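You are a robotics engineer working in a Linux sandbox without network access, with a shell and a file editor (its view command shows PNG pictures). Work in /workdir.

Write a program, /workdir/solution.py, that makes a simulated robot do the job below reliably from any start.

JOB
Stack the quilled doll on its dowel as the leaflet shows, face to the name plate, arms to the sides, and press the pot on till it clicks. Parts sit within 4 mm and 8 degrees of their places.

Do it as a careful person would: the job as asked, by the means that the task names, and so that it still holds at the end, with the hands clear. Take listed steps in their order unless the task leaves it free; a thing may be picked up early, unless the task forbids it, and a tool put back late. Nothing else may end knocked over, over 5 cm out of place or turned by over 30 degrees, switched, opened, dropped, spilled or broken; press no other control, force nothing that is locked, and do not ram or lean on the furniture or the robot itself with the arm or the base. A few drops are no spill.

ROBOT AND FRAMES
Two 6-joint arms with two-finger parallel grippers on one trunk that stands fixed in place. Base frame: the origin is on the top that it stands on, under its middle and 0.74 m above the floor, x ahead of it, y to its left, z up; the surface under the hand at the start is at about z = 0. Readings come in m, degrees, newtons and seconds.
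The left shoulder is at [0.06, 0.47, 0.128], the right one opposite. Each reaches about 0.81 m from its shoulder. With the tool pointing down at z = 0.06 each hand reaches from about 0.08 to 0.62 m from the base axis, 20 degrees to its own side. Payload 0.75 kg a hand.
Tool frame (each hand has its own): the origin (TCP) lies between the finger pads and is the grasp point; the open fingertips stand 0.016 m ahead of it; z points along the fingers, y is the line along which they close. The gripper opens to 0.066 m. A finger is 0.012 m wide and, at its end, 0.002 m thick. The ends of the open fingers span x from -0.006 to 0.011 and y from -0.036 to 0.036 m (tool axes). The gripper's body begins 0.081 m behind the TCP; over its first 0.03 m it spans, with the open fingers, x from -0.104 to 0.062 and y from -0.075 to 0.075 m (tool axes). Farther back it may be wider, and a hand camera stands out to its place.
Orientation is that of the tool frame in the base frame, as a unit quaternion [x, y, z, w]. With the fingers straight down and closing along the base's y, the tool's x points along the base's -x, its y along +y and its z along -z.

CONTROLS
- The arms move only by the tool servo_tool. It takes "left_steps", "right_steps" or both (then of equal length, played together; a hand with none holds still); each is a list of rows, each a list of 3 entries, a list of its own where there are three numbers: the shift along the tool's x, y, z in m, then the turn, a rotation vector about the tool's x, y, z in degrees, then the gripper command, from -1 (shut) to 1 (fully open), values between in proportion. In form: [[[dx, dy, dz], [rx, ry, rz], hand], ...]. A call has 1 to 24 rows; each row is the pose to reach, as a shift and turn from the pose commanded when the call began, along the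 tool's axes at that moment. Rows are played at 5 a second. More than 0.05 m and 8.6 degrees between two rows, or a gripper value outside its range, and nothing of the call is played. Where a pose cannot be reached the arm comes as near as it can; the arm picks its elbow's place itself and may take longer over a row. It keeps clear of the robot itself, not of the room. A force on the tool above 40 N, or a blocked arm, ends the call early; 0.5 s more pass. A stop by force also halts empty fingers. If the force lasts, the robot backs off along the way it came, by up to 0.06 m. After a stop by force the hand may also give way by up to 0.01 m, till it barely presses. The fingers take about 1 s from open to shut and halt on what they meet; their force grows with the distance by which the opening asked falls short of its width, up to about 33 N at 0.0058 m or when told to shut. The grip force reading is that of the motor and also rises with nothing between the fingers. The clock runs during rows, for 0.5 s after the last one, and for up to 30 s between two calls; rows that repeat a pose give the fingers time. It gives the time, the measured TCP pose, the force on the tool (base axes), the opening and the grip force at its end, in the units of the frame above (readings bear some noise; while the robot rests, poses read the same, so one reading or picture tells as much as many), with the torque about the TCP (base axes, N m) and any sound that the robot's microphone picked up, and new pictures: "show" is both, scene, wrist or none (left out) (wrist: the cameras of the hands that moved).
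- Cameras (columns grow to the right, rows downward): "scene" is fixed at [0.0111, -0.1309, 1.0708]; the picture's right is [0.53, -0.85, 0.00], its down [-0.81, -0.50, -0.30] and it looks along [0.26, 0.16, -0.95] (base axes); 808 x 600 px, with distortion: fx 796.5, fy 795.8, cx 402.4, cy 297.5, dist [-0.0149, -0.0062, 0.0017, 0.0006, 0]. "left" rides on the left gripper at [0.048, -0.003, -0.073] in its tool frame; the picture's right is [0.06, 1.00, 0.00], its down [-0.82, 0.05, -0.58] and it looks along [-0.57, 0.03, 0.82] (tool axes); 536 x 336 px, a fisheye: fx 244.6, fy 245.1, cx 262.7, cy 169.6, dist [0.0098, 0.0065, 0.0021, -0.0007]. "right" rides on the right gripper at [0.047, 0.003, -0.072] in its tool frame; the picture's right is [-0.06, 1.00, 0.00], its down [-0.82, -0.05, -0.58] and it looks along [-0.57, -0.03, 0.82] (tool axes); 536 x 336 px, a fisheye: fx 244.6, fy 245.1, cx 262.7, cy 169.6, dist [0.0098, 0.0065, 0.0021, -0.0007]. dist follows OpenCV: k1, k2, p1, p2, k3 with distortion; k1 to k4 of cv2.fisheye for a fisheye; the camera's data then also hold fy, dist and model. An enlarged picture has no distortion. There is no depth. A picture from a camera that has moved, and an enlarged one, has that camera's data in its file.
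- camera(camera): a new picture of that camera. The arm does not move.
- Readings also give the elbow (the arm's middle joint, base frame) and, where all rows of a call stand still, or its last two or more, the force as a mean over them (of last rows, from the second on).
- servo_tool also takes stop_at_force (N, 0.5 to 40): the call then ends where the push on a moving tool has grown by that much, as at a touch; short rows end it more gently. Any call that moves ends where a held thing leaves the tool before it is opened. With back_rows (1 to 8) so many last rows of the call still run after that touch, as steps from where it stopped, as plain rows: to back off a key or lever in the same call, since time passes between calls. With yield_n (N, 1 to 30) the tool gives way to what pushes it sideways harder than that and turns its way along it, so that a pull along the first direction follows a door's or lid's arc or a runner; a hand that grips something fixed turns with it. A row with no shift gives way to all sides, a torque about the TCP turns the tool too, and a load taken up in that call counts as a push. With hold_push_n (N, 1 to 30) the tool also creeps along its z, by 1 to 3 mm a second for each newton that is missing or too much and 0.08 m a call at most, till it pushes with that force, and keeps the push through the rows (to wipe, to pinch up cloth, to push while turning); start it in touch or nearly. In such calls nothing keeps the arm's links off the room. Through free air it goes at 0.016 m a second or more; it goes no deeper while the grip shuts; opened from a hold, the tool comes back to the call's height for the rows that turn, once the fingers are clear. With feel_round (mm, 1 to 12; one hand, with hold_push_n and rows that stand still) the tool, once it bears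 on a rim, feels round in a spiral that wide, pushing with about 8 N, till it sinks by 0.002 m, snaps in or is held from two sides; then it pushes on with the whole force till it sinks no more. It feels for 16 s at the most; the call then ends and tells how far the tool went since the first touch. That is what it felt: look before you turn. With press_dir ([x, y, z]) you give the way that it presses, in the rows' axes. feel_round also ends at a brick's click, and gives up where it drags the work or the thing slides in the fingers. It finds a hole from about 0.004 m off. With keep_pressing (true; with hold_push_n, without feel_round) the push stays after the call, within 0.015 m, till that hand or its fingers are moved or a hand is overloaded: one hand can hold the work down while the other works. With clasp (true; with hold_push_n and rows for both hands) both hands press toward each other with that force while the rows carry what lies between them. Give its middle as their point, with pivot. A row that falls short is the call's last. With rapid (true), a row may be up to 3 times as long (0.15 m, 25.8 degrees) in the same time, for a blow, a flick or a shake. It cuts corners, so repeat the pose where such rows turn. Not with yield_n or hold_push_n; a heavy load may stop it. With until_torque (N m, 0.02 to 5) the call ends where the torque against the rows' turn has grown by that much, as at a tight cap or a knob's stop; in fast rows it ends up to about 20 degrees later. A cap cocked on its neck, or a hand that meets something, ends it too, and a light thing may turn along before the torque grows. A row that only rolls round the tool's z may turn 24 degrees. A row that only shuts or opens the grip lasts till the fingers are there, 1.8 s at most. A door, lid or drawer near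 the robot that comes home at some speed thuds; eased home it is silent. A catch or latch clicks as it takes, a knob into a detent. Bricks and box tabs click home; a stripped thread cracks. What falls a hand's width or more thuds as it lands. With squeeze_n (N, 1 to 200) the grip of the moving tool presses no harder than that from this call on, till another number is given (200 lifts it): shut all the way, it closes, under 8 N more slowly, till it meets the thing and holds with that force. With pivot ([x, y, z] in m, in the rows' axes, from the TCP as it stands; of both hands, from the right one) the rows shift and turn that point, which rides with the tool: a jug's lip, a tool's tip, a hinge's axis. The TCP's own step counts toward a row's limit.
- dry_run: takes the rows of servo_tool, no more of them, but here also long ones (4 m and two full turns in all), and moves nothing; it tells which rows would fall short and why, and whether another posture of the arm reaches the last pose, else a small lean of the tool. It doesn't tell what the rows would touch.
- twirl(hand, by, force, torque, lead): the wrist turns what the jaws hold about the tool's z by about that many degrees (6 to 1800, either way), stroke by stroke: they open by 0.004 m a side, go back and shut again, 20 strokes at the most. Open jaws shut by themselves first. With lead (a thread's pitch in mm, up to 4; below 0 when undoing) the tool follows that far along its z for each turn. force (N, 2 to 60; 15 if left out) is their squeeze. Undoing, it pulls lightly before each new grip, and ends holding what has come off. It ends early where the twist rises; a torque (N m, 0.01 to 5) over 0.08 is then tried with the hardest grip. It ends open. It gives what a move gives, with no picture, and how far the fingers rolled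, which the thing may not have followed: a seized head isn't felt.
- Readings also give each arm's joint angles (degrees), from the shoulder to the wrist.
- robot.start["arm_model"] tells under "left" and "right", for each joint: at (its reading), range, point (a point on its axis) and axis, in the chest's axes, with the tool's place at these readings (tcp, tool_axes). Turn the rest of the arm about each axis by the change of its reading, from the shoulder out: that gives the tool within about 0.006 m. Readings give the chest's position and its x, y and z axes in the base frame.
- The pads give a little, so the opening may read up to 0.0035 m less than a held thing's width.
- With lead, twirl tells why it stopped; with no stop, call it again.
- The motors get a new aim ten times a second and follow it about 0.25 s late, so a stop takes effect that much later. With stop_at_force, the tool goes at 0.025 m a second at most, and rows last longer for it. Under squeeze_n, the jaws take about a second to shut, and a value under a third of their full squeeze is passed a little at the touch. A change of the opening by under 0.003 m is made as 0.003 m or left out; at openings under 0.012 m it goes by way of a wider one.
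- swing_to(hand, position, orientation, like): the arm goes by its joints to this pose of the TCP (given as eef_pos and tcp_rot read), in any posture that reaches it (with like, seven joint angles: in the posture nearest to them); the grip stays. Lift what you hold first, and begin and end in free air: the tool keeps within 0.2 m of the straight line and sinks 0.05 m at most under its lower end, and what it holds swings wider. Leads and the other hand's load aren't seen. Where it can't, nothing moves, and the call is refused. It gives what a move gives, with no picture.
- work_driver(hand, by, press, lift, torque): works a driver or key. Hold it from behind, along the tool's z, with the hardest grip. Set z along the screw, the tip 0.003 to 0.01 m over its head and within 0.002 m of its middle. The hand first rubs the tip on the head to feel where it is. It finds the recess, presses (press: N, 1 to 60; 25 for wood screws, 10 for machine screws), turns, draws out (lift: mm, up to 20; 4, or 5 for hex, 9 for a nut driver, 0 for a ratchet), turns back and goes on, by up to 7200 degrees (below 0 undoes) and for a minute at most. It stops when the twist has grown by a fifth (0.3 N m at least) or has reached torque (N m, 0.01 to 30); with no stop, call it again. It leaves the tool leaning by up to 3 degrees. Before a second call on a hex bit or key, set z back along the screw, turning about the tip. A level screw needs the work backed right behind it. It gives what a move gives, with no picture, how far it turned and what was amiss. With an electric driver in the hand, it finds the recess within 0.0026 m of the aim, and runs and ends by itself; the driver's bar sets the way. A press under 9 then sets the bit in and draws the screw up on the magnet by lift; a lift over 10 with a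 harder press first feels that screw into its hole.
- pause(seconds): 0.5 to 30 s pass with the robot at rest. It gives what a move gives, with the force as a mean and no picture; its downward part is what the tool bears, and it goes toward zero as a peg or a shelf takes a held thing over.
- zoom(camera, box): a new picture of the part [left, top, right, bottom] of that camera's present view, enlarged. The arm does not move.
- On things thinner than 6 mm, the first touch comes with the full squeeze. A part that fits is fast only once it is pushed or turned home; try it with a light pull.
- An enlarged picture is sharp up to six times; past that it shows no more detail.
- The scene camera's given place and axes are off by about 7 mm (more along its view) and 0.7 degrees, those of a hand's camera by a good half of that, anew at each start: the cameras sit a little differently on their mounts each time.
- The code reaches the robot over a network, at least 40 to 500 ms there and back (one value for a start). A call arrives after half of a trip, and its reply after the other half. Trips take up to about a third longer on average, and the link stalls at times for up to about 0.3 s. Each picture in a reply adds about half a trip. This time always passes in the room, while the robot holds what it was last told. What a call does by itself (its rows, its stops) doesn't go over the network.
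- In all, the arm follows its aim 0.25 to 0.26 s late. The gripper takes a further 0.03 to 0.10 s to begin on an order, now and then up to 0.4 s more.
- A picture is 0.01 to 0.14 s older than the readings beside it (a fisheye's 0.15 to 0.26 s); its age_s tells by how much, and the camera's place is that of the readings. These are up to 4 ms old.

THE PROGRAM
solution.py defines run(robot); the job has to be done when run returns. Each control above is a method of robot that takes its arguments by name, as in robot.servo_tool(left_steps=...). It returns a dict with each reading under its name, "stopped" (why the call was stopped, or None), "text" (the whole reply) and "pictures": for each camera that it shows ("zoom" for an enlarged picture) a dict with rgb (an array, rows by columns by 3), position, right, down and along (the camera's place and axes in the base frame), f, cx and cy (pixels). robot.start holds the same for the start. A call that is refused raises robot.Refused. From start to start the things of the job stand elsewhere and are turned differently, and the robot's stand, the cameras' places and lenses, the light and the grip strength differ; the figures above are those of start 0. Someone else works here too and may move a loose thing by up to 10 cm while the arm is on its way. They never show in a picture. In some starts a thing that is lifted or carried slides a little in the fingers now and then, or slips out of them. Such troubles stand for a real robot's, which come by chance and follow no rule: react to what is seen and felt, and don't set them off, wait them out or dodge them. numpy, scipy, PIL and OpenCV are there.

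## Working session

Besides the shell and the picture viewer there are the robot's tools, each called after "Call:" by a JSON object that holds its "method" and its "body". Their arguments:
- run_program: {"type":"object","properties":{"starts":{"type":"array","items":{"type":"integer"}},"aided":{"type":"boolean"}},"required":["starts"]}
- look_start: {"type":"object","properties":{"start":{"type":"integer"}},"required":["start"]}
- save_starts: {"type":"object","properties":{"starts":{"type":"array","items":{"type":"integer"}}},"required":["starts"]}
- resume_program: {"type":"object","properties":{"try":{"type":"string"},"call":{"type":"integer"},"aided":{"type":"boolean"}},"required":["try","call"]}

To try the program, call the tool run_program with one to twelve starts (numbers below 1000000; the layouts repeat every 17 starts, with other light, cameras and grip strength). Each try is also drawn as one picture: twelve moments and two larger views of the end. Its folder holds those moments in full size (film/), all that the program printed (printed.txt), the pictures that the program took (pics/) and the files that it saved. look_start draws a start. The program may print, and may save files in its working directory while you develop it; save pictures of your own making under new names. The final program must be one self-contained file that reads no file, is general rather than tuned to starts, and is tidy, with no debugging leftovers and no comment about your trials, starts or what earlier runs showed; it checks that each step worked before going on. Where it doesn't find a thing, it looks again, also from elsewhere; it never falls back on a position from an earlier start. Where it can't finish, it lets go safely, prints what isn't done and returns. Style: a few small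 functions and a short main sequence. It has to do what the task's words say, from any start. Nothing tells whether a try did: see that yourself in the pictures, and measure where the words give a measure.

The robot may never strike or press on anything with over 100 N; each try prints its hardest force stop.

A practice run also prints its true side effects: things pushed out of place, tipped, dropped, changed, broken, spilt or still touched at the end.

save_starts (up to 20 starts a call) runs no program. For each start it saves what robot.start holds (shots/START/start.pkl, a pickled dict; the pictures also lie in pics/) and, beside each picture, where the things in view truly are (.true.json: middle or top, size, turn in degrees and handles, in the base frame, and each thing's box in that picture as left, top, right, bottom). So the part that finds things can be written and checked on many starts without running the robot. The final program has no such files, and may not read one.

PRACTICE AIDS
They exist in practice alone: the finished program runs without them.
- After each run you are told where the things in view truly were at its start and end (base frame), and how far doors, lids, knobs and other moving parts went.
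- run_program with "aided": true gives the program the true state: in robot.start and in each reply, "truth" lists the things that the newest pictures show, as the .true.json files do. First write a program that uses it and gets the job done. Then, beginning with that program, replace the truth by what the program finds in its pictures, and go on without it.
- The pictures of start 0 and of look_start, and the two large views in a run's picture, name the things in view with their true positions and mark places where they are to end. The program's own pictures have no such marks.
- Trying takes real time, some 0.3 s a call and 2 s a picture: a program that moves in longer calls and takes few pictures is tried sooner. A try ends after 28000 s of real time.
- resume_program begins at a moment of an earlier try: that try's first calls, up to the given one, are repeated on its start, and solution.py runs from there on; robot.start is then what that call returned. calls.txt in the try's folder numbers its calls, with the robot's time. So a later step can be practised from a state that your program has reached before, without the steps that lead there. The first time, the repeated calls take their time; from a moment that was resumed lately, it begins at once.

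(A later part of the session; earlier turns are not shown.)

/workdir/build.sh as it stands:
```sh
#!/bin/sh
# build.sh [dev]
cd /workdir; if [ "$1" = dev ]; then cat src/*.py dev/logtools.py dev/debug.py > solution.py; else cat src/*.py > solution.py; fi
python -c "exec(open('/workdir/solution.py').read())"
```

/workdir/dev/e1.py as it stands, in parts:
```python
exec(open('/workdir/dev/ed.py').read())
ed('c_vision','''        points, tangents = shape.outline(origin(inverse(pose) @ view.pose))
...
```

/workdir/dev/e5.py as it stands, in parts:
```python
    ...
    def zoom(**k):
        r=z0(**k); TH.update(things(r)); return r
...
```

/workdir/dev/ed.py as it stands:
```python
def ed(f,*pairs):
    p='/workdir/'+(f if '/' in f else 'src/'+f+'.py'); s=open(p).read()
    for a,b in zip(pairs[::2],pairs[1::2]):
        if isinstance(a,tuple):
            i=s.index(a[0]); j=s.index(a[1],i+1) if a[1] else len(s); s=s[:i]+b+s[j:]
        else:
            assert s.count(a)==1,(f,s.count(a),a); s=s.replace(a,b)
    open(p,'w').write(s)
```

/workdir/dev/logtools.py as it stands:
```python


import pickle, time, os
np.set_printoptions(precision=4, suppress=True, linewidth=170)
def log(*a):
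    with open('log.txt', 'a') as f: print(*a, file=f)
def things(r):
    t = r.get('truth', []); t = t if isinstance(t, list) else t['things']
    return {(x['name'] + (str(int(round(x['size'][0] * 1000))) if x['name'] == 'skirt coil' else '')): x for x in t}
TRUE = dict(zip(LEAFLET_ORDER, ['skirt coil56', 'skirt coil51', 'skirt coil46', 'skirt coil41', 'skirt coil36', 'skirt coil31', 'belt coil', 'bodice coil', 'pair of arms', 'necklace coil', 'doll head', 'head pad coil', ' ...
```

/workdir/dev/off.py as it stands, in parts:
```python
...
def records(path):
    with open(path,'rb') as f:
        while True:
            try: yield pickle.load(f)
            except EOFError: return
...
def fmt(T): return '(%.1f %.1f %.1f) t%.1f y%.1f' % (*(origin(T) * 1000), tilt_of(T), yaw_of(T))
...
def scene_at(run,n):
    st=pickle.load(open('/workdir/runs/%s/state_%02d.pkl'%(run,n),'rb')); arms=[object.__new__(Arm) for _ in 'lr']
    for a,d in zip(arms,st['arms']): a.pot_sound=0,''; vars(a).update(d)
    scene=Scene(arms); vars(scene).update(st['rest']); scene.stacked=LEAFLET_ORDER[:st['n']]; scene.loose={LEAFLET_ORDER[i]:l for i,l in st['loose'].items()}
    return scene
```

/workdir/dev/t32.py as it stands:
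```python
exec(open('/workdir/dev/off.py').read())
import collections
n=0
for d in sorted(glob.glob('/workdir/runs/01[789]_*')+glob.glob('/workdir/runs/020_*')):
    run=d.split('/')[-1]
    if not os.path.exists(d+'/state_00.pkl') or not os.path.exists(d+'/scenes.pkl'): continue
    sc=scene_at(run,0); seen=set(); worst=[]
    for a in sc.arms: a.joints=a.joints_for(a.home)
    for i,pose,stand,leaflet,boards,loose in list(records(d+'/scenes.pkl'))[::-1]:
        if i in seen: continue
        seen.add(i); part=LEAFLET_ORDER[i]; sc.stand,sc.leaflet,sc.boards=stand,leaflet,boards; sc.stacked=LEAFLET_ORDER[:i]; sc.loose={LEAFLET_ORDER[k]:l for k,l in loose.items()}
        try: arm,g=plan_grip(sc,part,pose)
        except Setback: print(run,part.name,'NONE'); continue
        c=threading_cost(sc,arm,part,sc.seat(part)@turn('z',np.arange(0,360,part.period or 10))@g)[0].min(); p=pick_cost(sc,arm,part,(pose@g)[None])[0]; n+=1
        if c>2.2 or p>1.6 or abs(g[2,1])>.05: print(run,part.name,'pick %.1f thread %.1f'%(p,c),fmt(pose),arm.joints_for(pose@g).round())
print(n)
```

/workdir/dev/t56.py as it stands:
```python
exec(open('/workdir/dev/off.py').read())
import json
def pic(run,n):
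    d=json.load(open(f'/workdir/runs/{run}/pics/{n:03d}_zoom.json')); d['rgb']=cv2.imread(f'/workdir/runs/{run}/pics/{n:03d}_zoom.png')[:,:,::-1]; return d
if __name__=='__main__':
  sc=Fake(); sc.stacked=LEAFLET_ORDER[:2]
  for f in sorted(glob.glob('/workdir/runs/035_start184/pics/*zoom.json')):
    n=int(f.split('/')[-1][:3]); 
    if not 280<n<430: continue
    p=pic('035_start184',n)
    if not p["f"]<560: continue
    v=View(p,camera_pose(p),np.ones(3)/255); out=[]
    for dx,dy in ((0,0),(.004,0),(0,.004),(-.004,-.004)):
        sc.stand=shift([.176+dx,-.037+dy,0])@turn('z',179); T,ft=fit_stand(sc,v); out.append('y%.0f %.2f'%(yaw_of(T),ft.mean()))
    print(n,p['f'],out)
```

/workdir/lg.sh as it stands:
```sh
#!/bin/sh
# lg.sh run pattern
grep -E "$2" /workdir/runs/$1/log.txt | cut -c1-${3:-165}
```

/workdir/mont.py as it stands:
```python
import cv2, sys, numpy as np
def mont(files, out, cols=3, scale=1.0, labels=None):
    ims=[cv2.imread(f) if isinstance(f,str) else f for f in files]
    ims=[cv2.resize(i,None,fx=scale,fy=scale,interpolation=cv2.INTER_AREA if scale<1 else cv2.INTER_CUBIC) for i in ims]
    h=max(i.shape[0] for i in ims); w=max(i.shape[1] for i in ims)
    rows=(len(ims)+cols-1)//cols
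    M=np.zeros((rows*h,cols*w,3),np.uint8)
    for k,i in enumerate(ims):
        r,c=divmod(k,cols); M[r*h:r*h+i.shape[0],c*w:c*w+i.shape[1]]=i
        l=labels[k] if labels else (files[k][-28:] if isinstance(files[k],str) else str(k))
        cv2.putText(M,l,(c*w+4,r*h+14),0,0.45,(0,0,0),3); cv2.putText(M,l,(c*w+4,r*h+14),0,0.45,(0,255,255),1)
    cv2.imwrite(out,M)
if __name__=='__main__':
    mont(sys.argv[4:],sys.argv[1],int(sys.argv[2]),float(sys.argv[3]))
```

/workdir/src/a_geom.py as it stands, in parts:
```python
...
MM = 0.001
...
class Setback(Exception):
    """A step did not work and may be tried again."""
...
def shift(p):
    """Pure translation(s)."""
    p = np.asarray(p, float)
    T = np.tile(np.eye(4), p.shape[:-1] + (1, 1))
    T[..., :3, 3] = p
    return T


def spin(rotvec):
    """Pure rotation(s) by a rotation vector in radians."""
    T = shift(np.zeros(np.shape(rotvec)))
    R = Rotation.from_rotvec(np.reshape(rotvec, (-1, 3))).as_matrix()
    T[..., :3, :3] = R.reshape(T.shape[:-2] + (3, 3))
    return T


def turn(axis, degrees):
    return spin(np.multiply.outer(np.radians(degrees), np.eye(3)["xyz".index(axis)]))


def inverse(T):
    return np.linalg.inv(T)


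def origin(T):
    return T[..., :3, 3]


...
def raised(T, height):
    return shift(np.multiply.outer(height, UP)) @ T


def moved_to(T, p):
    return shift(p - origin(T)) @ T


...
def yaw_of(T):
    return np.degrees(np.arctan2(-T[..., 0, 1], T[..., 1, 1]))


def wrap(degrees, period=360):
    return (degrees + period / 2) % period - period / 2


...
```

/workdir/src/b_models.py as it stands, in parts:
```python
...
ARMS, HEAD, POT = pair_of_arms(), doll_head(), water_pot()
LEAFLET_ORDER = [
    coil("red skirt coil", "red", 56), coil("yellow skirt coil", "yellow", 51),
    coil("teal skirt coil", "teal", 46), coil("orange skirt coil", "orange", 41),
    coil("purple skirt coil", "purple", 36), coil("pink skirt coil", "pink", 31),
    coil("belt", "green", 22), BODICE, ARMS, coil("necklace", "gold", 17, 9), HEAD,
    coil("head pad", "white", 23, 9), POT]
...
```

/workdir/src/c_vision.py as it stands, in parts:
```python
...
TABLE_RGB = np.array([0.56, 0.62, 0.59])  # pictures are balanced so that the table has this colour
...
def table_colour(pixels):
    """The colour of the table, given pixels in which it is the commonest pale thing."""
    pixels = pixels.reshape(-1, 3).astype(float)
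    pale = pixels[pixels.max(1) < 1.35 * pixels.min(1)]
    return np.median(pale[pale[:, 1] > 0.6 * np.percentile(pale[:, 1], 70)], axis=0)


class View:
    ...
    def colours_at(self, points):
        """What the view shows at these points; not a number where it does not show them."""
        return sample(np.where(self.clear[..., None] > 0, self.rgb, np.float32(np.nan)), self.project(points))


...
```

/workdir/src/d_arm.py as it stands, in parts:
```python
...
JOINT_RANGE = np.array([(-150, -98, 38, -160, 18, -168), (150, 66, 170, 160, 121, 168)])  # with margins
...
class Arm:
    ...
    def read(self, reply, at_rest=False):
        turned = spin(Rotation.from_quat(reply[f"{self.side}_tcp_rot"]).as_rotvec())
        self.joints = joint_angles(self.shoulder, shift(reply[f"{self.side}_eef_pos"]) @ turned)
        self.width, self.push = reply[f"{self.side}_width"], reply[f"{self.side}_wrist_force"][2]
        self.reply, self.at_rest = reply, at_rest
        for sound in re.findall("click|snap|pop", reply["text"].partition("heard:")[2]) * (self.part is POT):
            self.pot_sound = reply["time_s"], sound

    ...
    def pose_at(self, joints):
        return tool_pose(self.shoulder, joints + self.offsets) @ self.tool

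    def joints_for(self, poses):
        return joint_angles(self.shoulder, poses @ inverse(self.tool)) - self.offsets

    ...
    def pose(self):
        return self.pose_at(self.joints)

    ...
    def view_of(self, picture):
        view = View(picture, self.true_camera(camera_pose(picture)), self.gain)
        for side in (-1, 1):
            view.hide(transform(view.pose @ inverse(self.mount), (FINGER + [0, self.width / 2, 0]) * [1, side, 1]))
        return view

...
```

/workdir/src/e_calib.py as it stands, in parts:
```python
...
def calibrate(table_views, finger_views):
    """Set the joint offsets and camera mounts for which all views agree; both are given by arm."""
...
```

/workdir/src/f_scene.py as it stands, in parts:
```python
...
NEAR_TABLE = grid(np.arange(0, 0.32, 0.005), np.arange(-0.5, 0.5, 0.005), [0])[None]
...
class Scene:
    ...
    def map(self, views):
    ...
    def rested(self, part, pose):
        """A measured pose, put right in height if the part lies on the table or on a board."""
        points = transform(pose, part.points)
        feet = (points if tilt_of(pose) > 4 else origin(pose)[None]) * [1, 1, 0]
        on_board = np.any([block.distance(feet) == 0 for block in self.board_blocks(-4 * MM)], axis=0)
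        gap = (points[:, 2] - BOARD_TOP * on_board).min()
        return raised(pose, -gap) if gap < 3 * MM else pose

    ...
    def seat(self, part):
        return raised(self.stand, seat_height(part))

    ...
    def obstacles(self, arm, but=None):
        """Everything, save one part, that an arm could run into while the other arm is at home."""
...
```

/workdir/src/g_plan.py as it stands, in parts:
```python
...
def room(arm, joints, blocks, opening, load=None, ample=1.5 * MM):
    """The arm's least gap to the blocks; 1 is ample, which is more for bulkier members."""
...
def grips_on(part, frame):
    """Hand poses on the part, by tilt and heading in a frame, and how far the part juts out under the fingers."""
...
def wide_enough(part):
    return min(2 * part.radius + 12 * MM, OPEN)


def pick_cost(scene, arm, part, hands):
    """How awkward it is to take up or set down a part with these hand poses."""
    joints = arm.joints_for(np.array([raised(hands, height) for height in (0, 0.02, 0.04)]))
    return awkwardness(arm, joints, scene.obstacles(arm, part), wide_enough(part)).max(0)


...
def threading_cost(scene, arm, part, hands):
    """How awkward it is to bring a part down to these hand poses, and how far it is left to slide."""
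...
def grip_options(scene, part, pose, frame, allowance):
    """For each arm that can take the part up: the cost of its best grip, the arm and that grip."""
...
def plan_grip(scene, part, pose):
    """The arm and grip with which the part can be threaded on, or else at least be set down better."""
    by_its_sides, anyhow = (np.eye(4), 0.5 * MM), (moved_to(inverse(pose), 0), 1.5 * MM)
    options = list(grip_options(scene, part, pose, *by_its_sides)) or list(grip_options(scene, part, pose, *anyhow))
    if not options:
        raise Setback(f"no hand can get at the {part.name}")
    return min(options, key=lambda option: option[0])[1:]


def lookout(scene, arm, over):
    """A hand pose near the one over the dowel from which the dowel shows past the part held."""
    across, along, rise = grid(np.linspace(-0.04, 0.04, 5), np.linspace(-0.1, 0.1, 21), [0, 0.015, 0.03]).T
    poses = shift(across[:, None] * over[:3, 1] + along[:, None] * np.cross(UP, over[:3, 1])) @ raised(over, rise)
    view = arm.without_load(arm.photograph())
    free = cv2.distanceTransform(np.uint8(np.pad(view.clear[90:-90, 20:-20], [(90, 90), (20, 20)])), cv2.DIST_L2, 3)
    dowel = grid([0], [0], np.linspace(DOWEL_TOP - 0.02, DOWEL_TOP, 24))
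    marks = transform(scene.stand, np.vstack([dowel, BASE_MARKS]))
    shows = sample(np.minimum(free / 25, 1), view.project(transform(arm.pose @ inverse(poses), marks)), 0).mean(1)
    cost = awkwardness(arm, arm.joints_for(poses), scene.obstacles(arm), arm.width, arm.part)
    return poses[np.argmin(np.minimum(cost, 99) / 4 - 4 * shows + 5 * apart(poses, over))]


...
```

Call:
{"method": "run_program", "body": {"starts": [184,186,148,181], "aided": true}}

```text
start 184: the program ran to its end; ended at 1154 s after 705 calls; force stops 0; side effects: none; picture: runs/036_start184/film.png
truly, at the start (base frame, m): doll stand middle [0.176, -0.037, 0.09], turned -91.0 degrees; skirt coil middle [0.319, 0.169, 0.013], turned 16.0 degrees; skirt coil middle [0.124, 0.077, 0.013], turned -57.0 degrees; skirt coil middle [0.337, 0.284, 0.005], turned -59.0 degrees; skirt coil middle [0.286, -0.058, 0.005], turned 99.0 degrees; skirt coil middle [0.243, 0.106, 0.013], turned -5.0 degrees; skirt coil middle [0.128, 0.186, 0.013], turned 15.0 degrees; belt coil middle [0.228, -0.152, 0.013], turned -28.0 degrees; bodice coil middle [0.417, -0.248, 0.01], turned 132.0 degrees; pair of arms middle [0.309, 0.028, 0.019], turned -29.0 degrees; necklace coil middle [0.376, -0.186, 0.005], turned -88.0 degrees; doll head middle [0.206, -0.339, 0.013], turned 108.0 degrees; head pad coil middle [0.343, -0.298, 0.013], turned -154.0 degrees; water pot middle [0.24, -0.21, 0.024], turned -90.0 degrees; doll leaflet middle [0.503, 0.083, 0.133], turned -94.0 degrees; board of skirt coils middle [0.223, 0.142, 0.004], turned -90.0 degrees
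truly, at the end (base frame, m): doll stand middle [0.176, -0.037, 0.09], turned -91.0 degrees; skirt coil middle [0.176, -0.037, 0.029], turned 166.0 degrees; skirt coil middle [0.176, -0.037, 0.039], turned -30.0 degrees; skirt coil middle [0.176, -0.037, 0.049], turned 119.0 degrees; skirt coil middle [0.176, -0.037, 0.059], turned 89.0 degrees; skirt coil middle [0.176, -0.037, 0.069], turned -146.0 degrees; skirt coil middle [0.176, -0.037, 0.078], turned -146.0 degrees; belt coil middle [0.175, -0.037, 0.088], turned -69.0 degrees; bodice coil middle [0.176, -0.037, 0.103], turned 171.0 degrees; pair of arms middle [0.176, -0.037, 0.131], turned 91.0 degrees; necklace coil middle [0.176, -0.037, 0.128], turned 163.0 degrees; doll head middle [0.179, -0.037, 0.145], turned -89.0 degrees; head pad coil middle [0.176, -0.037, 0.163], turned 83.0 degrees; water pot middle [0.176, -0.037, 0.184], turned -151.0 degrees; board of doll parts middle [0.24, -0.21, 0.004], turned -90.0 degrees; board of skirt coils middle [0.224, 0.147, 0.004], turned -91.0 degrees
Setback: the head needs another grip.

start 186: the program ran to its end; ended at 1112 s after 686 calls; force stops 0; side effects: none; picture: runs/036_start186/film.png
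truly, at the start (base frame, m): doll stand middle [0.291, -0.072, 0.09], turned -90.0 degrees; skirt coil middle [0.358, 0.074, 0.013], turned -73.0 degrees; skirt coil middle [0.263, 0.041, 0.013], turned 49.0 degrees; skirt coil middle [0.448, 0.015, 0.011], turned -125.0 degrees; skirt coil middle [0.429, -0.113, 0.005], turned 174.0 degrees; skirt coil middle [0.36, 0.232, 0.005], turned -64.0 degrees; skirt coil middle [0.208, 0.16, 0.005], turned 62.0 degrees; belt coil middle [0.286, -0.226, 0.013], turned -88.0 degrees; bodice coil middle [0.321, -0.334, 0.018], turned 35.0 degrees; pair of arms middle [0.474, -0.277, 0.022], turned -103.0 degrees; necklace coil middle [0.421, -0.277, 0.013], turned -178.0 degrees; doll head middle [0.414, -0.369, 0.021], turned 80.0 degrees; head pad coil middle [0.239, -0.439, 0.005], turned 104.0 degrees; water pot middle [0.358, -0.284, 0.024], turned -88.0 degrees; board of skirt coils middle [0.349, 0.111, 0.004], turned -86.0 degrees; board of doll parts middle [0.358, -0.284, 0.004], turned -88.0 degrees
truly, at the end (base frame, m): doll stand middle [0.29, -0.077, 0.09], turned -90.0 degrees; skirt coil middle [0.29, -0.077, 0.029], turned -94.0 degrees; skirt coil middle [0.29, -0.077, 0.039], turned 146.0 degrees; skirt coil middle [0.29, -0.077, 0.049], turned -163.0 degrees; skirt coil middle [0.29, -0.077, 0.059], turned 66.0 degrees; skirt coil middle [0.29, -0.077, 0.069], turned -54.0 degrees; skirt coil middle [0.29, -0.077, 0.078], turned -65.0 degrees; belt coil middle [0.29, -0.077, 0.088], turned -39.0 degrees; bodice coil middle [0.29, -0.077, 0.103], turned -75.0 degrees; pair of arms middle [0.29, -0.077, 0.131], turned -89.0 degrees; necklace coil middle [0.29, -0.077, 0.128], turned 163.0 degrees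; doll head middle [0.294, -0.077, 0.145], turned -89.0 degrees; head pad coil middle [0.29, -0.077, 0.163], turned -74.0 degrees; water pot middle [0.29, -0.077, 0.184], turned 3.0 degrees; board of doll parts middle [0.357, -0.284, 0.004], turned -88.0 degrees; board of skirt coils middle [0.349, 0.114, 0.004], turned -86.0 degrees
Setback: no hand can get at the pair of arms.

start 148: the program ran to its end; ended at 1228 s after 666 calls; force stops 0; side effects: none; picture: runs/036_start148/film.png
truly, at the start (base frame, m): doll stand middle [0.187, -0.045, 0.09], turned -93.0 degrees; skirt coil middle [0.06, 0.168, 0.005], turned -118.0 degrees; skirt coil middle [0.131, 0.067, 0.01], turned 40.0 degrees; skirt coil middle [0.258, 0.318, 0.005], turned -13.0 degrees; skirt coil middle [0.062, 0.278, 0.005], turned 123.0 degrees; skirt coil middle [0.308, -0.069, 0.005], turned -57.0 degrees; skirt coil middle [0.302, 0.119, 0.013], turned 22.0 degrees; belt coil middle [0.209, -0.165, 0.013], turned 109.0 degrees; bodice coil middle [0.329, -0.13, 0.018], turned -83.0 degrees; pair of arms middle [0.345, -0.318, 0.022], turned 144.0 degrees; necklace coil middle [0.129, -0.353, 0.005], turned -57.0 degrees; doll head middle [0.35, -0.001, 0.013], turned 84.0 degrees; head pad coil middle [0.442, -0.159, 0.005], turned -85.0 degrees; water pot middle [0.24, -0.21, 0.024], turned -90.0 degrees; doll leaflet middle [0.493, 0.114, 0.133], turned -90.0 degrees; board of skirt coils middle [0.259, 0.141, 0.004], turned -94.0 degrees
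truly, at the end (base frame, m): doll stand middle [0.187, -0.052, 0.09], turned -92.0 degrees; skirt coil middle [0.187, -0.052, 0.029], turned 98.0 degrees; skirt coil middle [0.187, -0.052, 0.039], turned 86.0 degrees; skirt coil middle [0.187, -0.052, 0.049], turned 4.0 degrees; skirt coil middle [0.187, -0.052, 0.059], turned -68.0 degrees; skirt coil middle [0.187, -0.052, 0.069], turned -27.0 degrees; skirt coil middle [0.188, -0.052, 0.078], turned -122.0 degrees; belt coil middle [0.187, -0.052, 0.088], turned -96.0 degrees; bodice coil middle [0.187, -0.052, 0.103], turned -67.0 degrees; pair of arms middle [0.188, -0.052, 0.131], turned -92.0 degrees; necklace coil middle [0.187, -0.052, 0.128], turned 169.0 degrees; doll head middle [0.191, -0.052, 0.145], turned -92.0 degrees; head pad coil middle [0.187, -0.052, 0.163], turned -55.0 degrees; water pot middle [0.187, -0.052, 0.184], turned -164.0 degrees; board of doll parts middle [0.24, -0.21, 0.004], turned -90.0 degrees; board of skirt coils middle [0.259, 0.141, 0.004], turned -94.0 degrees

start 181: the program ran to its end; ended at 1025 s after 656 calls; force stops 0; side effects: none; picture: runs/036_start181/film.png
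truly, at the start (base frame, m): doll stand middle [0.277, -0.025, 0.09], turned -89.0 degrees; skirt coil middle [0.392, 0.006, 0.005], turned 168.0 degrees; skirt coil middle [0.311, 0.102, 0.013], turned -114.0 degrees; skirt coil middle [0.336, 0.305, 0.005], turned -61.0 degrees; skirt coil middle [0.155, 0.137, 0.005], turned -133.0 degrees; skirt coil middle [0.185, 0.255, 0.005], turned 42.0 degrees; skirt coil middle [0.425, 0.174, 0.013], turned -58.0 degrees; belt coil middle [0.294, -0.138, 0.013], turned -159.0 degrees; pair of arms middle [0.539, -0.217, 0.018], turned -113.0 degrees; necklace coil middle [0.416, -0.205, 0.013], turned 143.0 degrees; doll head middle [0.319, -0.346, 0.013], turned -175.0 degrees; head pad coil middle [0.418, -0.124, 0.013], turned -61.0 degrees; water pot middle [0.34, -0.21, 0.024], turned -90.0 degrees; board of skirt coils middle [0.34, 0.16, 0.004], turned -90.0 degrees; board of doll parts middle [0.34, -0.21, 0.004], turned -90.0 degrees; doll leaflet middle [0.582, 0.098, 0.133], turned -93.0 degrees
truly, at the end (base frame, m): doll stand middle [0.277, -0.025, 0.09], turned -89.0 degrees; skirt coil middle [0.277, -0.026, 0.029], turned 80.0 degrees; skirt coil middle [0.277, -0.025, 0.039], turned 123.0 degrees; skirt coil middle [0.277, -0.025, 0.049], turned -55.0 degrees; skirt coil middle [0.277, -0.025, 0.059], turned 107.0 degrees; skirt coil middle [0.277, -0.025, 0.069], turned -127.0 degrees; skirt coil middle [0.277, -0.025, 0.078], turned 161.0 degrees; belt coil middle [0.277, -0.025, 0.088], turned 80.0 degrees; bodice coil middle [0.277, -0.025, 0.103], turned -125.0 degrees; pair of arms middle [0.277, -0.025, 0.131], turned -89.0 degrees; necklace coil middle [0.277, -0.026, 0.128], turned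 123.0 degrees; doll head middle [0.281, -0.025, 0.145], turned -90.0 degrees; head pad coil middle [0.277, -0.025, 0.163], turned -161.0 degrees; water pot middle [0.277, -0.025, 0.184], turned 155.0 degrees; board of doll parts middle [0.342, -0.208, 0.004], turned -90.0 degrees; board of skirt coils middle [0.34, 0.16, 0.004], turned -90.0 degrees
```

```bash
cd /workdir && for s in 184 186 148 181; do echo == $s; grep -B1 "plate seen\|NO PLATE" runs/036_start$s/log.txt | grep -v '^--' | grep stand | cut -c1-100; ./lg.sh 036_start$s '!!|MOVED (doll|board)|map leaflet|PLAN pair' 130; done
```

```text
== 184
161   stand (173.7 -39.4 6.1) t0.0 y179.8 tilt 0.1 share 0.88 [176 -37  90] t0 y179
483   stand (178.0 -37.4 1.0) t0.0 y179.5 tilt 0.5 share 0.77 [176 -38  90] t0 y179
628   stand (176.8 -38.5 1.0) t0.0 y179.7 tilt 0.8 share 0.70 [176 -37  90] t0 y179
84 map leaflet (408.5 87.6 0.0) t0.0 y-4.0 stand (179.5 -34.5 0.0) t0.0 y-177.0 {'red': [[325, 167]], 'yellow': [[127, 76]], 'teal
104 !! locate the pair of arms is not in view [0.64]
106 !! locate the pair of arms is not in view [0.66]
110 !! locate the pair of arms is not in view [0.71]
115 !! locate the pair of arms is not in view [0.8]
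117 !! locate the pair of arms is not in view [0.75]
120 !! locate the pair of arms is not in view [0.87]
213 ## MOVED board of skirt coils [0.223, 0.142, 0.004] [0.224, 0.145, 0.004] 0
484 PLAN pair of arms pick 0.79 right tilt 0 heading 50 [ 57.  37.  76.   2.  68. 114.]
563 !! thread_on the head needs another grip 
573 ## MOVED doll head [0.394, -0.41, 0.017] [0.397, -0.411, 0.017] 85
574 ## MOVED doll head [0.397, -0.411, 0.017] [0.396, -0.433, 0.013] 0
581 !! locate the head is not in view [0.82]
!! NOT SEATED head ([219.3, -376.1, -124.8], 92.7) t=1520
618 ## MOVED doll head [0.18, -0.037, 0.148] [0.179, -0.037, 0.145] 0
== 186
144   stand (291.4 -72.5 2.8) t0.0 y-179.9 tilt 0.4 share 0.84 [291 -72  90] t0 y-180
484   stand (292.2 -77.0 1.3) t0.0 y-179.5 tilt 0.4 share 0.76 [290 -75  90] t0 y-180
607   stand (291.4 -78.5 1.1) t0.0 y-179.5 tilt 0.6 share 0.69 [290 -76  90] t0 y-180
84 map leaflet (501.5 39.0 0.0) t0.0 y-0.0 stand (295.0 -75.0 0.0) t0.0 y177.0 {'red': [[362, 74]], 'yellow': [[266, 38]], 'teal':
103 !! locate the pair of arms is not in view [1.21]
200 ## MOVED board of skirt coils [0.349, 0.111, 0.004] [0.349, 0.114, 0.004] 0
485 !! plan_grip no hand can get at the pair of arms 
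492 !! locate the pair of arms is not in view [1.02]
!! NOT SEATED pair of arms ([179.3, -201.4, -109.8], 29.0) t=1171
496 PLAN pair of arms pick 1.78 right tilt -7 heading -130 [20. 43. 67. 12. 91. -9.]
597 ## MOVED doll head [0.294, -0.077, 0.148] [0.294, -0.077, 0.145] 0
== 148
147   stand (182.5 -47.2 2.7) t0.0 y176.3 tilt 0.5 share 0.84 [187 -45  90] t0 y177
474   stand (186.5 -51.7 -0.1) t0.0 y176.4 tilt 0.2 share 0.73 [188 -51  90] t0 y177
589   stand (190.7 -50.9 -0.9) t0.0 y178.9 tilt 0.2 share 0.62 [188 -51  90] t0 y177
84 map leaflet (395.0 108.0 0.0) t0.0 y-0.0 stand (187.0 -40.5 0.0) t0.0 y177.0 {'red': [[65, 166]], 'yellow': [[131, 65]], 'teal'
107 !! locate the bodice is not in view [1.32, 1.57, 1.34]
109 !! locate the bodice is not in view [1.33]
475 PLAN pair of arms pick 0.06 right tilt 14 heading 50 [  4.   9. 135.  56.  49.  36.]
== 181
140   stand (272.9 -25.8 1.7) t0.0 y-178.6 tilt 0.2 share 0.91 [277 -25  90] t0 y-179
468   stand (273.6 -26.6 -0.2) t0.0 y-178.4 tilt 0.3 share 0.77 [277 -25  90] t0 y-179
579   stand (273.1 -26.1 0.2) t0.0 y-178.5 tilt 0.4 share 0.69 [277 -25  90] t0 y-179
84 map leaflet (477.5 103.8 0.0) t0.0 y-2.0 stand (274.0 -22.5 0.0) t0.0 y177.0 {'red': [[386, 5]], 'yellow': [[307, 101]], 'teal'
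102 !! locate the pair of arms is not in view [0.4]
104 !! locate the pair of arms is not in view [0.47]
469 PLAN pair of arms pick 0.84 right tilt 35 heading 100 [16. 34. 88. 45. 48. 93.]
568 ## MOVED doll head [0.28, -0.025, 0.149] [0.281, -0.025, 0.145] 0
```

```bash
cd /workdir && cat > dev/t62.py <<'E'
exec(open('/workdir/dev/off.py').read())
sc=scene_at('036_start186',8); part=ARMS; pose=sc.loose[part][0]; print(fmt(pose)); arm=sc.arms[1]; B=sc.obstacles(arm,part)
for frame,al in ((np.eye(4),.0005),(moved_to(inverse(pose),0),.0015)):
    grips,juts=grips_on(part,frame); G=grips[juts<al]; q=arm.joints_for(np.array([raised(pose@G,h) for h in (0,.02,.04)]))
    ok=(np.minimum(q-JOINT_RANGE[0],JOINT_RANGE[1]-q).min((0,2))>0); G=G[ok]; q=q[:,ok]
    g=np.array([room(arm,q,[b],wide_enough(part)).min(0) for b in B])
    for i in np.argsort(-g.min(0))[:5]: print(round(np.degrees(np.arctan2(G[i][2,0],-G[i][2,2]))),round(wrap(yaw_of(G[i])+180)),[(int(k),fmt(B[k].pose)[:16],round(float(g[k,i]),2)) for k in np.argsort(g[:,i])[:2]])
rng=np.random.default_rng(0); f=0
for i in range(20):
    T=sc.rested(part,moved_to(spin(rng.normal(size=3)*.04)@pose,origin(pose)+rng.normal(size=3)*.002))
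    try: plan_grip(sc,part,T)
    except Setback: f+=1
print('fail',f)
E
python dev/t62.py
```

```text
(472.8 -276.4 10.2) t29.0 y-13.5
-7 -130 [(6, '(-0.0 -0.0 -1000', -0.01), (11, '(359.5 -285.0 0.', 1.96)]
7 -130 [(6, '(-0.0 -0.0 -1000', -0.05), (8, '(581.0 39.0 -42.', 0.94)]
21 60 [(6, '(-0.0 -0.0 -1000', -0.08), (11, '(359.5 -285.0 0.', 3.23)]
0 -130 [(6, '(-0.0 -0.0 -1000', -0.08), (11, '(359.5 -285.0 0.', 1.82)]
-14 -120 [(6, '(-0.0 -0.0 -1000', -0.38), (11, '(359.5 -285.0 0.', 2.92)]
-54 -86 [(11, '(359.5 -285.0 0.', -0.56), (28, '(422.3 -371.5 14', 0.04)]
49 105 [(11, '(359.5 -285.0 0.', -0.56), (6, '(-0.0 -0.0 -1000', -0.01)]
54 94 [(11, '(359.5 -285.0 0.', -0.56), (6, '(-0.0 -0.0 -1000', -0.01)]
-49 -75 [(11, '(359.5 -285.0 0.', -0.56), (28, '(422.3 -371.5 14', 1.01)]
-10 -97 [(11, '(359.5 -285.0 0.', -0.61), (25, '(424.1 -278.0 11', 2.87)]
fail 9
```

```bash
cd /workdir && python - <<'E'
exec(open('/workdir/dev/ed.py').read())
s=open('src/g_plan.py').read()
old=s[s.index('    by_its_sides, anyhow ='):s.index('def lookout')]
new='''    by_its_sides, a_bit_higher, anyhow = np.eye(4), shift(2 * MM * pose[2, :3]), moved_to(inverse(pose), 0)
    for frame, allowance in ((by_its_sides, 0.5 * MM), (a_bit_higher, 1.5 * MM), (anyhow, 1.5 * MM)):
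        options = list(grip_options(scene, part, pose, frame, allowance))
        if options:
            return min(options, key=lambda option: option[0])[1:]
    raise Setback(f"no hand can get at the {part.name}")


'''
ed('g_plan',old,new)
E
python dev/t62.py | tail -1; (python dev/t32.py > /tmp/a0.txt & python dev/t59.py 1 85 3 > /tmp/a1.txt; wait); cat /tmp/a0.txt; grep -v '\[\]' /tmp/a1.txt | cut -c1-200
```

```text
fail 0
017_start16 pair of arms pick 1.7 thread 0.3 (473.7 -278.1 9.4) t24.7 y-9.9 [ 20.  40.  71.  10.  86. -13.]
020_start31 head pick 0.4 thread inf (205.7 -340.0 15.0) t138.7 y17.4 [ 56. -17. 153. -18.  44.  39.]
281
head pad 12 ['030_108:91e']
teal skirt coil 12 ['032_147:241a~']
pair of arms 12 ['017_16:391e~']
```

```bash
cd /workdir && cat > dev/t63.py <<'E'
exec(open('/workdir/dev/off.py').read())
rng=np.random.default_rng(0); lays=set()
for d in sorted(glob.glob('/workdir/runs/01[789]_*')+glob.glob('/workdir/runs/020_*'))[::-1]:
    run=d.split('/')[-1]; lay=int(run.split('start')[1])%17
    if lay in lays or not os.path.exists(d+'/state_12.pkl'): continue
    lays.add(lay); sc=scene_at(run,0); seen=set()
    for a in sc.arms: a.joints=a.joints_for(a.home)
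    for i,pose,stand,leaflet,boards,loose in records(d+'/scenes.pkl'):
        if i in seen or i==12: continue
        seen.add(i); part=LEAFLET_ORDER[i]; sc.stand,sc.leaflet,sc.boards=stand,leaflet,boards; sc.stacked=LEAFLET_ORDER[:i]; sc.loose={LEAFLET_ORDER[k]:l for k,l in loose.items()}
        try: arm,g=plan_grip(sc,part,pose); p=pick_cost(sc,arm,part,(pose@g)[None])[0]
        except Setback: p=9
        if p<1.0: continue
        f=0; inf=0
        for k in range(8):
            sc.leaflet=leaflet@shift(rng.normal(size=3)*[.005,.008,0])@turn('z',rng.normal()*1.5); sc.boards=[b@shift(rng.normal(size=3)*[.003,.003,0]) for b in boards]
            T=sc.rested(part,moved_to(spin(rng.normal(size=3)*.04)@pose,origin(pose)+rng.normal(size=3)*.002))
            try: arm,g=plan_grip(sc,part,T); inf+=threading_cost(sc,arm,part,sc.seat(part)@turn('z',np.arange(0,360,part.period or 10))@g)[0].min()==np.inf
            except Setback: f+=1
        if f or inf: print(lay,part.name,'pick %.1f'%p,fmt(pose),'fail',f,'regrip',inf,flush=True)
print(len(lays))
E
cat > dev/t64.py <<'E'
__name__='x'; exec(open('/workdir/dev/t56.py').read())
for run in ('036_start184','036_start181','032_start147','030_start1704'):
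  ref=None
  for LEVEL in (0,232,80):
    sc=scene_at(run,0); true={p:origin(l[0]) for p,l in sc.loose.items() if l}
    ns=sorted(int(f.split('/')[-1].split('_')[0]) for f in glob.glob(f'/workdir/runs/{run}/pics/*zoom.json'))[:50]
    wide,cork,fingers=({a:[] for a in sc.arms} for _ in range(3)); count=0; since=0; rng=np.random.default_rng(len(run)+LEVEL+ns[9])
    K={a:LEVEL*a.gain[1]/.62*(1+rng.uniform(-.03,.03,3)) if LEVEL else np.ones(3) for a in sc.arms}
    for n in ns:
        p=pic(run,n)
        if p['f']<250 and not (since==1 and count): count+=1; since=0
        else: since+=1
        if count>16 or count==16 and since>2: break
        a=sc.arms[count>8]; p['rgb']=np.uint8(np.clip(p['rgb']*K[a],0,255)); [wide,fingers,cork][since][a].append(p)
    for a in sc.arms:
        a.offsets,a.tool,a.mount=np.zeros(6),np.eye(4),a.stated_mount; a.gain=a.gain/K[a]
        a.gain*=TABLE_RGB/table_colour(np.array([a.view_of(p).colours_at(NEAR_TABLE) for p in wide[a]]))
    try:
        calibrate({a:list(map(a.view_of,wide[a]+cork[a])) for a in sc.arms},fingers); sc.map([a.view_of(p) for a in sc.arms for p in wide[a]])
    except Setback as e: print(run,LEVEL,e); continue
    q=np.array([[-50,20,90,0,70,0],[50,20,90,0,70,0.]]); P=np.array([origin(a.pose_at(j)) for a,j in zip(sc.arms,q)]); ref=P if ref is None else ref
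    print(run,LEVEL,'cal',(np.linalg.norm(P-ref,axis=1)*1000).round(1),'leaflet',fmt(sc.leaflet)[:13],'stand',fmt(sc.stand)[:13],'boards',[fmt(b)[:13] for b in sc.boards],'missing',[p.colour for p in true if not any(np.linalg.norm((origin(T)-true[p])[:2])<.025 for T in sc.loose[p])],flush=True)
E
(python dev/t63.py > /tmp/a0.txt 2>&1 & python dev/t64.py > /tmp/a1.txt 2>&1; wait); cat /tmp/a0.txt /tmp/a1.txt | cut -c1-200
```

```text
Traceback (most recent call last):
  File "/workdir/dev/t63.py", line 6, in <module>
    lays.add(lay); sc=scene_at(run,0); seen=set()
                      ~~~~~~~~^^^^^^^
  File "<string>", line 47, in scene_at
FileNotFoundError: [Errno 2] No such file or directory: '/workdir/runs/018_start13/state_00.pkl'
Traceback (most recent call last):
  File "/workdir/dev/t64.py", line 19, in <module>
    calibrate({a:list(map(a.view_of,wide[a]+cork[a])) for a in sc.arms},fingers); sc.map([a.view_of(p) for a in sc.arms for p in wide[a]])
    ~~~~~~~~~^^^^^^^^^^^^^^^^^^^^^^^^^^^^^^^^^^^^^^^^^^^^^^^^^^^^^^^^^^^^^^^^^^^
  File "all", line 876, in calibrate
  File "all", line 831, in fingertip_rays
AttributeError: 'dict' object has no attribute 'picture'
```

```bash
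cd /workdir && sed -i "s|not os.path.exists(d+'/state_12.pkl')|not os.path.exists(d+'/state_12.pkl') or not os.path.exists(d+'/state_00.pkl')|" dev/t63.py && sed -i 's|for a in sc.arms},fingers)|for a in sc.arms},{a:list(map(a.view_of,fingers[a])) for a in sc.arms})|' dev/t64.py; (python dev/t63.py > /tmp/a0.txt 2>&1 & python dev/t64.py > /tmp/a1.txt 2>&1; wait); cat /tmp/a0.txt /tmp/a1.txt | cut -c1-200
```

```text
9 head pad pick 1.1 (213.8 -297.7 12.1) t0.0 y-0.0 fail 1 regrip 0
12
036_start184 0 cal [0. 0.] leaflet (408.5 87.6 0 stand (179.5 -34.5  boards ['(244.0 -210.0', '(229.0 142.5 '] missing ['blue']
036_start184 232 cal [0.2 0.5] leaflet (408.5 87.6 0 stand (179.5 -34.5  boards ['(244.0 -210.0', '(229.0 142.5 '] missing ['blue', 'gold']
036_start184 80 cal [0.  0.3] leaflet (408.5 87.6 0 stand (179.5 -34.5  boards ['(244.0 -210.0', '(229.0 142.5 '] missing ['blue']
036_start181 0 cal [0. 0.] leaflet (477.5 103.8  stand (274.0 -22.5  boards ['(335.5 -208.5', '(334.0 159.0 '] missing []
036_start181 232 cal [0.1 0.1] leaflet (477.5 103.8  stand (274.0 -22.5  boards ['(335.5 -208.5', '(334.0 159.0 '] missing []
036_start181 80 cal [0.1 0.1] leaflet (477.5 103.8  stand (274.0 -22.5  boards ['(335.5 -208.5', '(334.0 159.0 '] missing []
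032_start147 0 cal [0. 0.] leaflet (479.0 107.1  stand (275.5 -22.5  boards ['(337.0 -210.0', '(335.5 160.5 '] missing []
032_start147 232 cal [0.2 0.1] leaflet (479.0 107.1  stand (275.5 -22.5  boards ['(337.0 -210.0', '(335.5 160.5 '] missing []
032_start147 80 cal [0.1 0.1] leaflet (479.0 107.1  stand (275.5 -22.5  boards ['(337.0 -210.0', '(335.5 160.5 '] missing []
030_start1704 0 cal [0. 0.] leaflet (380.0 111.0  stand (187.0 -28.5  boards ['(241.0 -208.5', '(239.5 157.5 '] missing []
030_start1704 232 cal [0.1 0.3] leaflet (380.0 111.0  stand (187.0 -28.5  boards ['(241.0 -208.5', '(239.5 157.5 '] missing []
030_start1704 80 cal [0.3 0.6] leaflet (380.0 111.0  stand (187.0 -28.5  boards ['(241.0 -208.5', '(239.5 157.5 '] missing []
```

```bash
cd /workdir && ./build.sh && awk 'length>120' solution.py | wc -l; grep -n -i "truth\|pickle\|open(\|debug" solution.py | head -3; cp solution.py dev/final_v4.py; wc -l solution.py
```

```text
0
1618 solution.py
```

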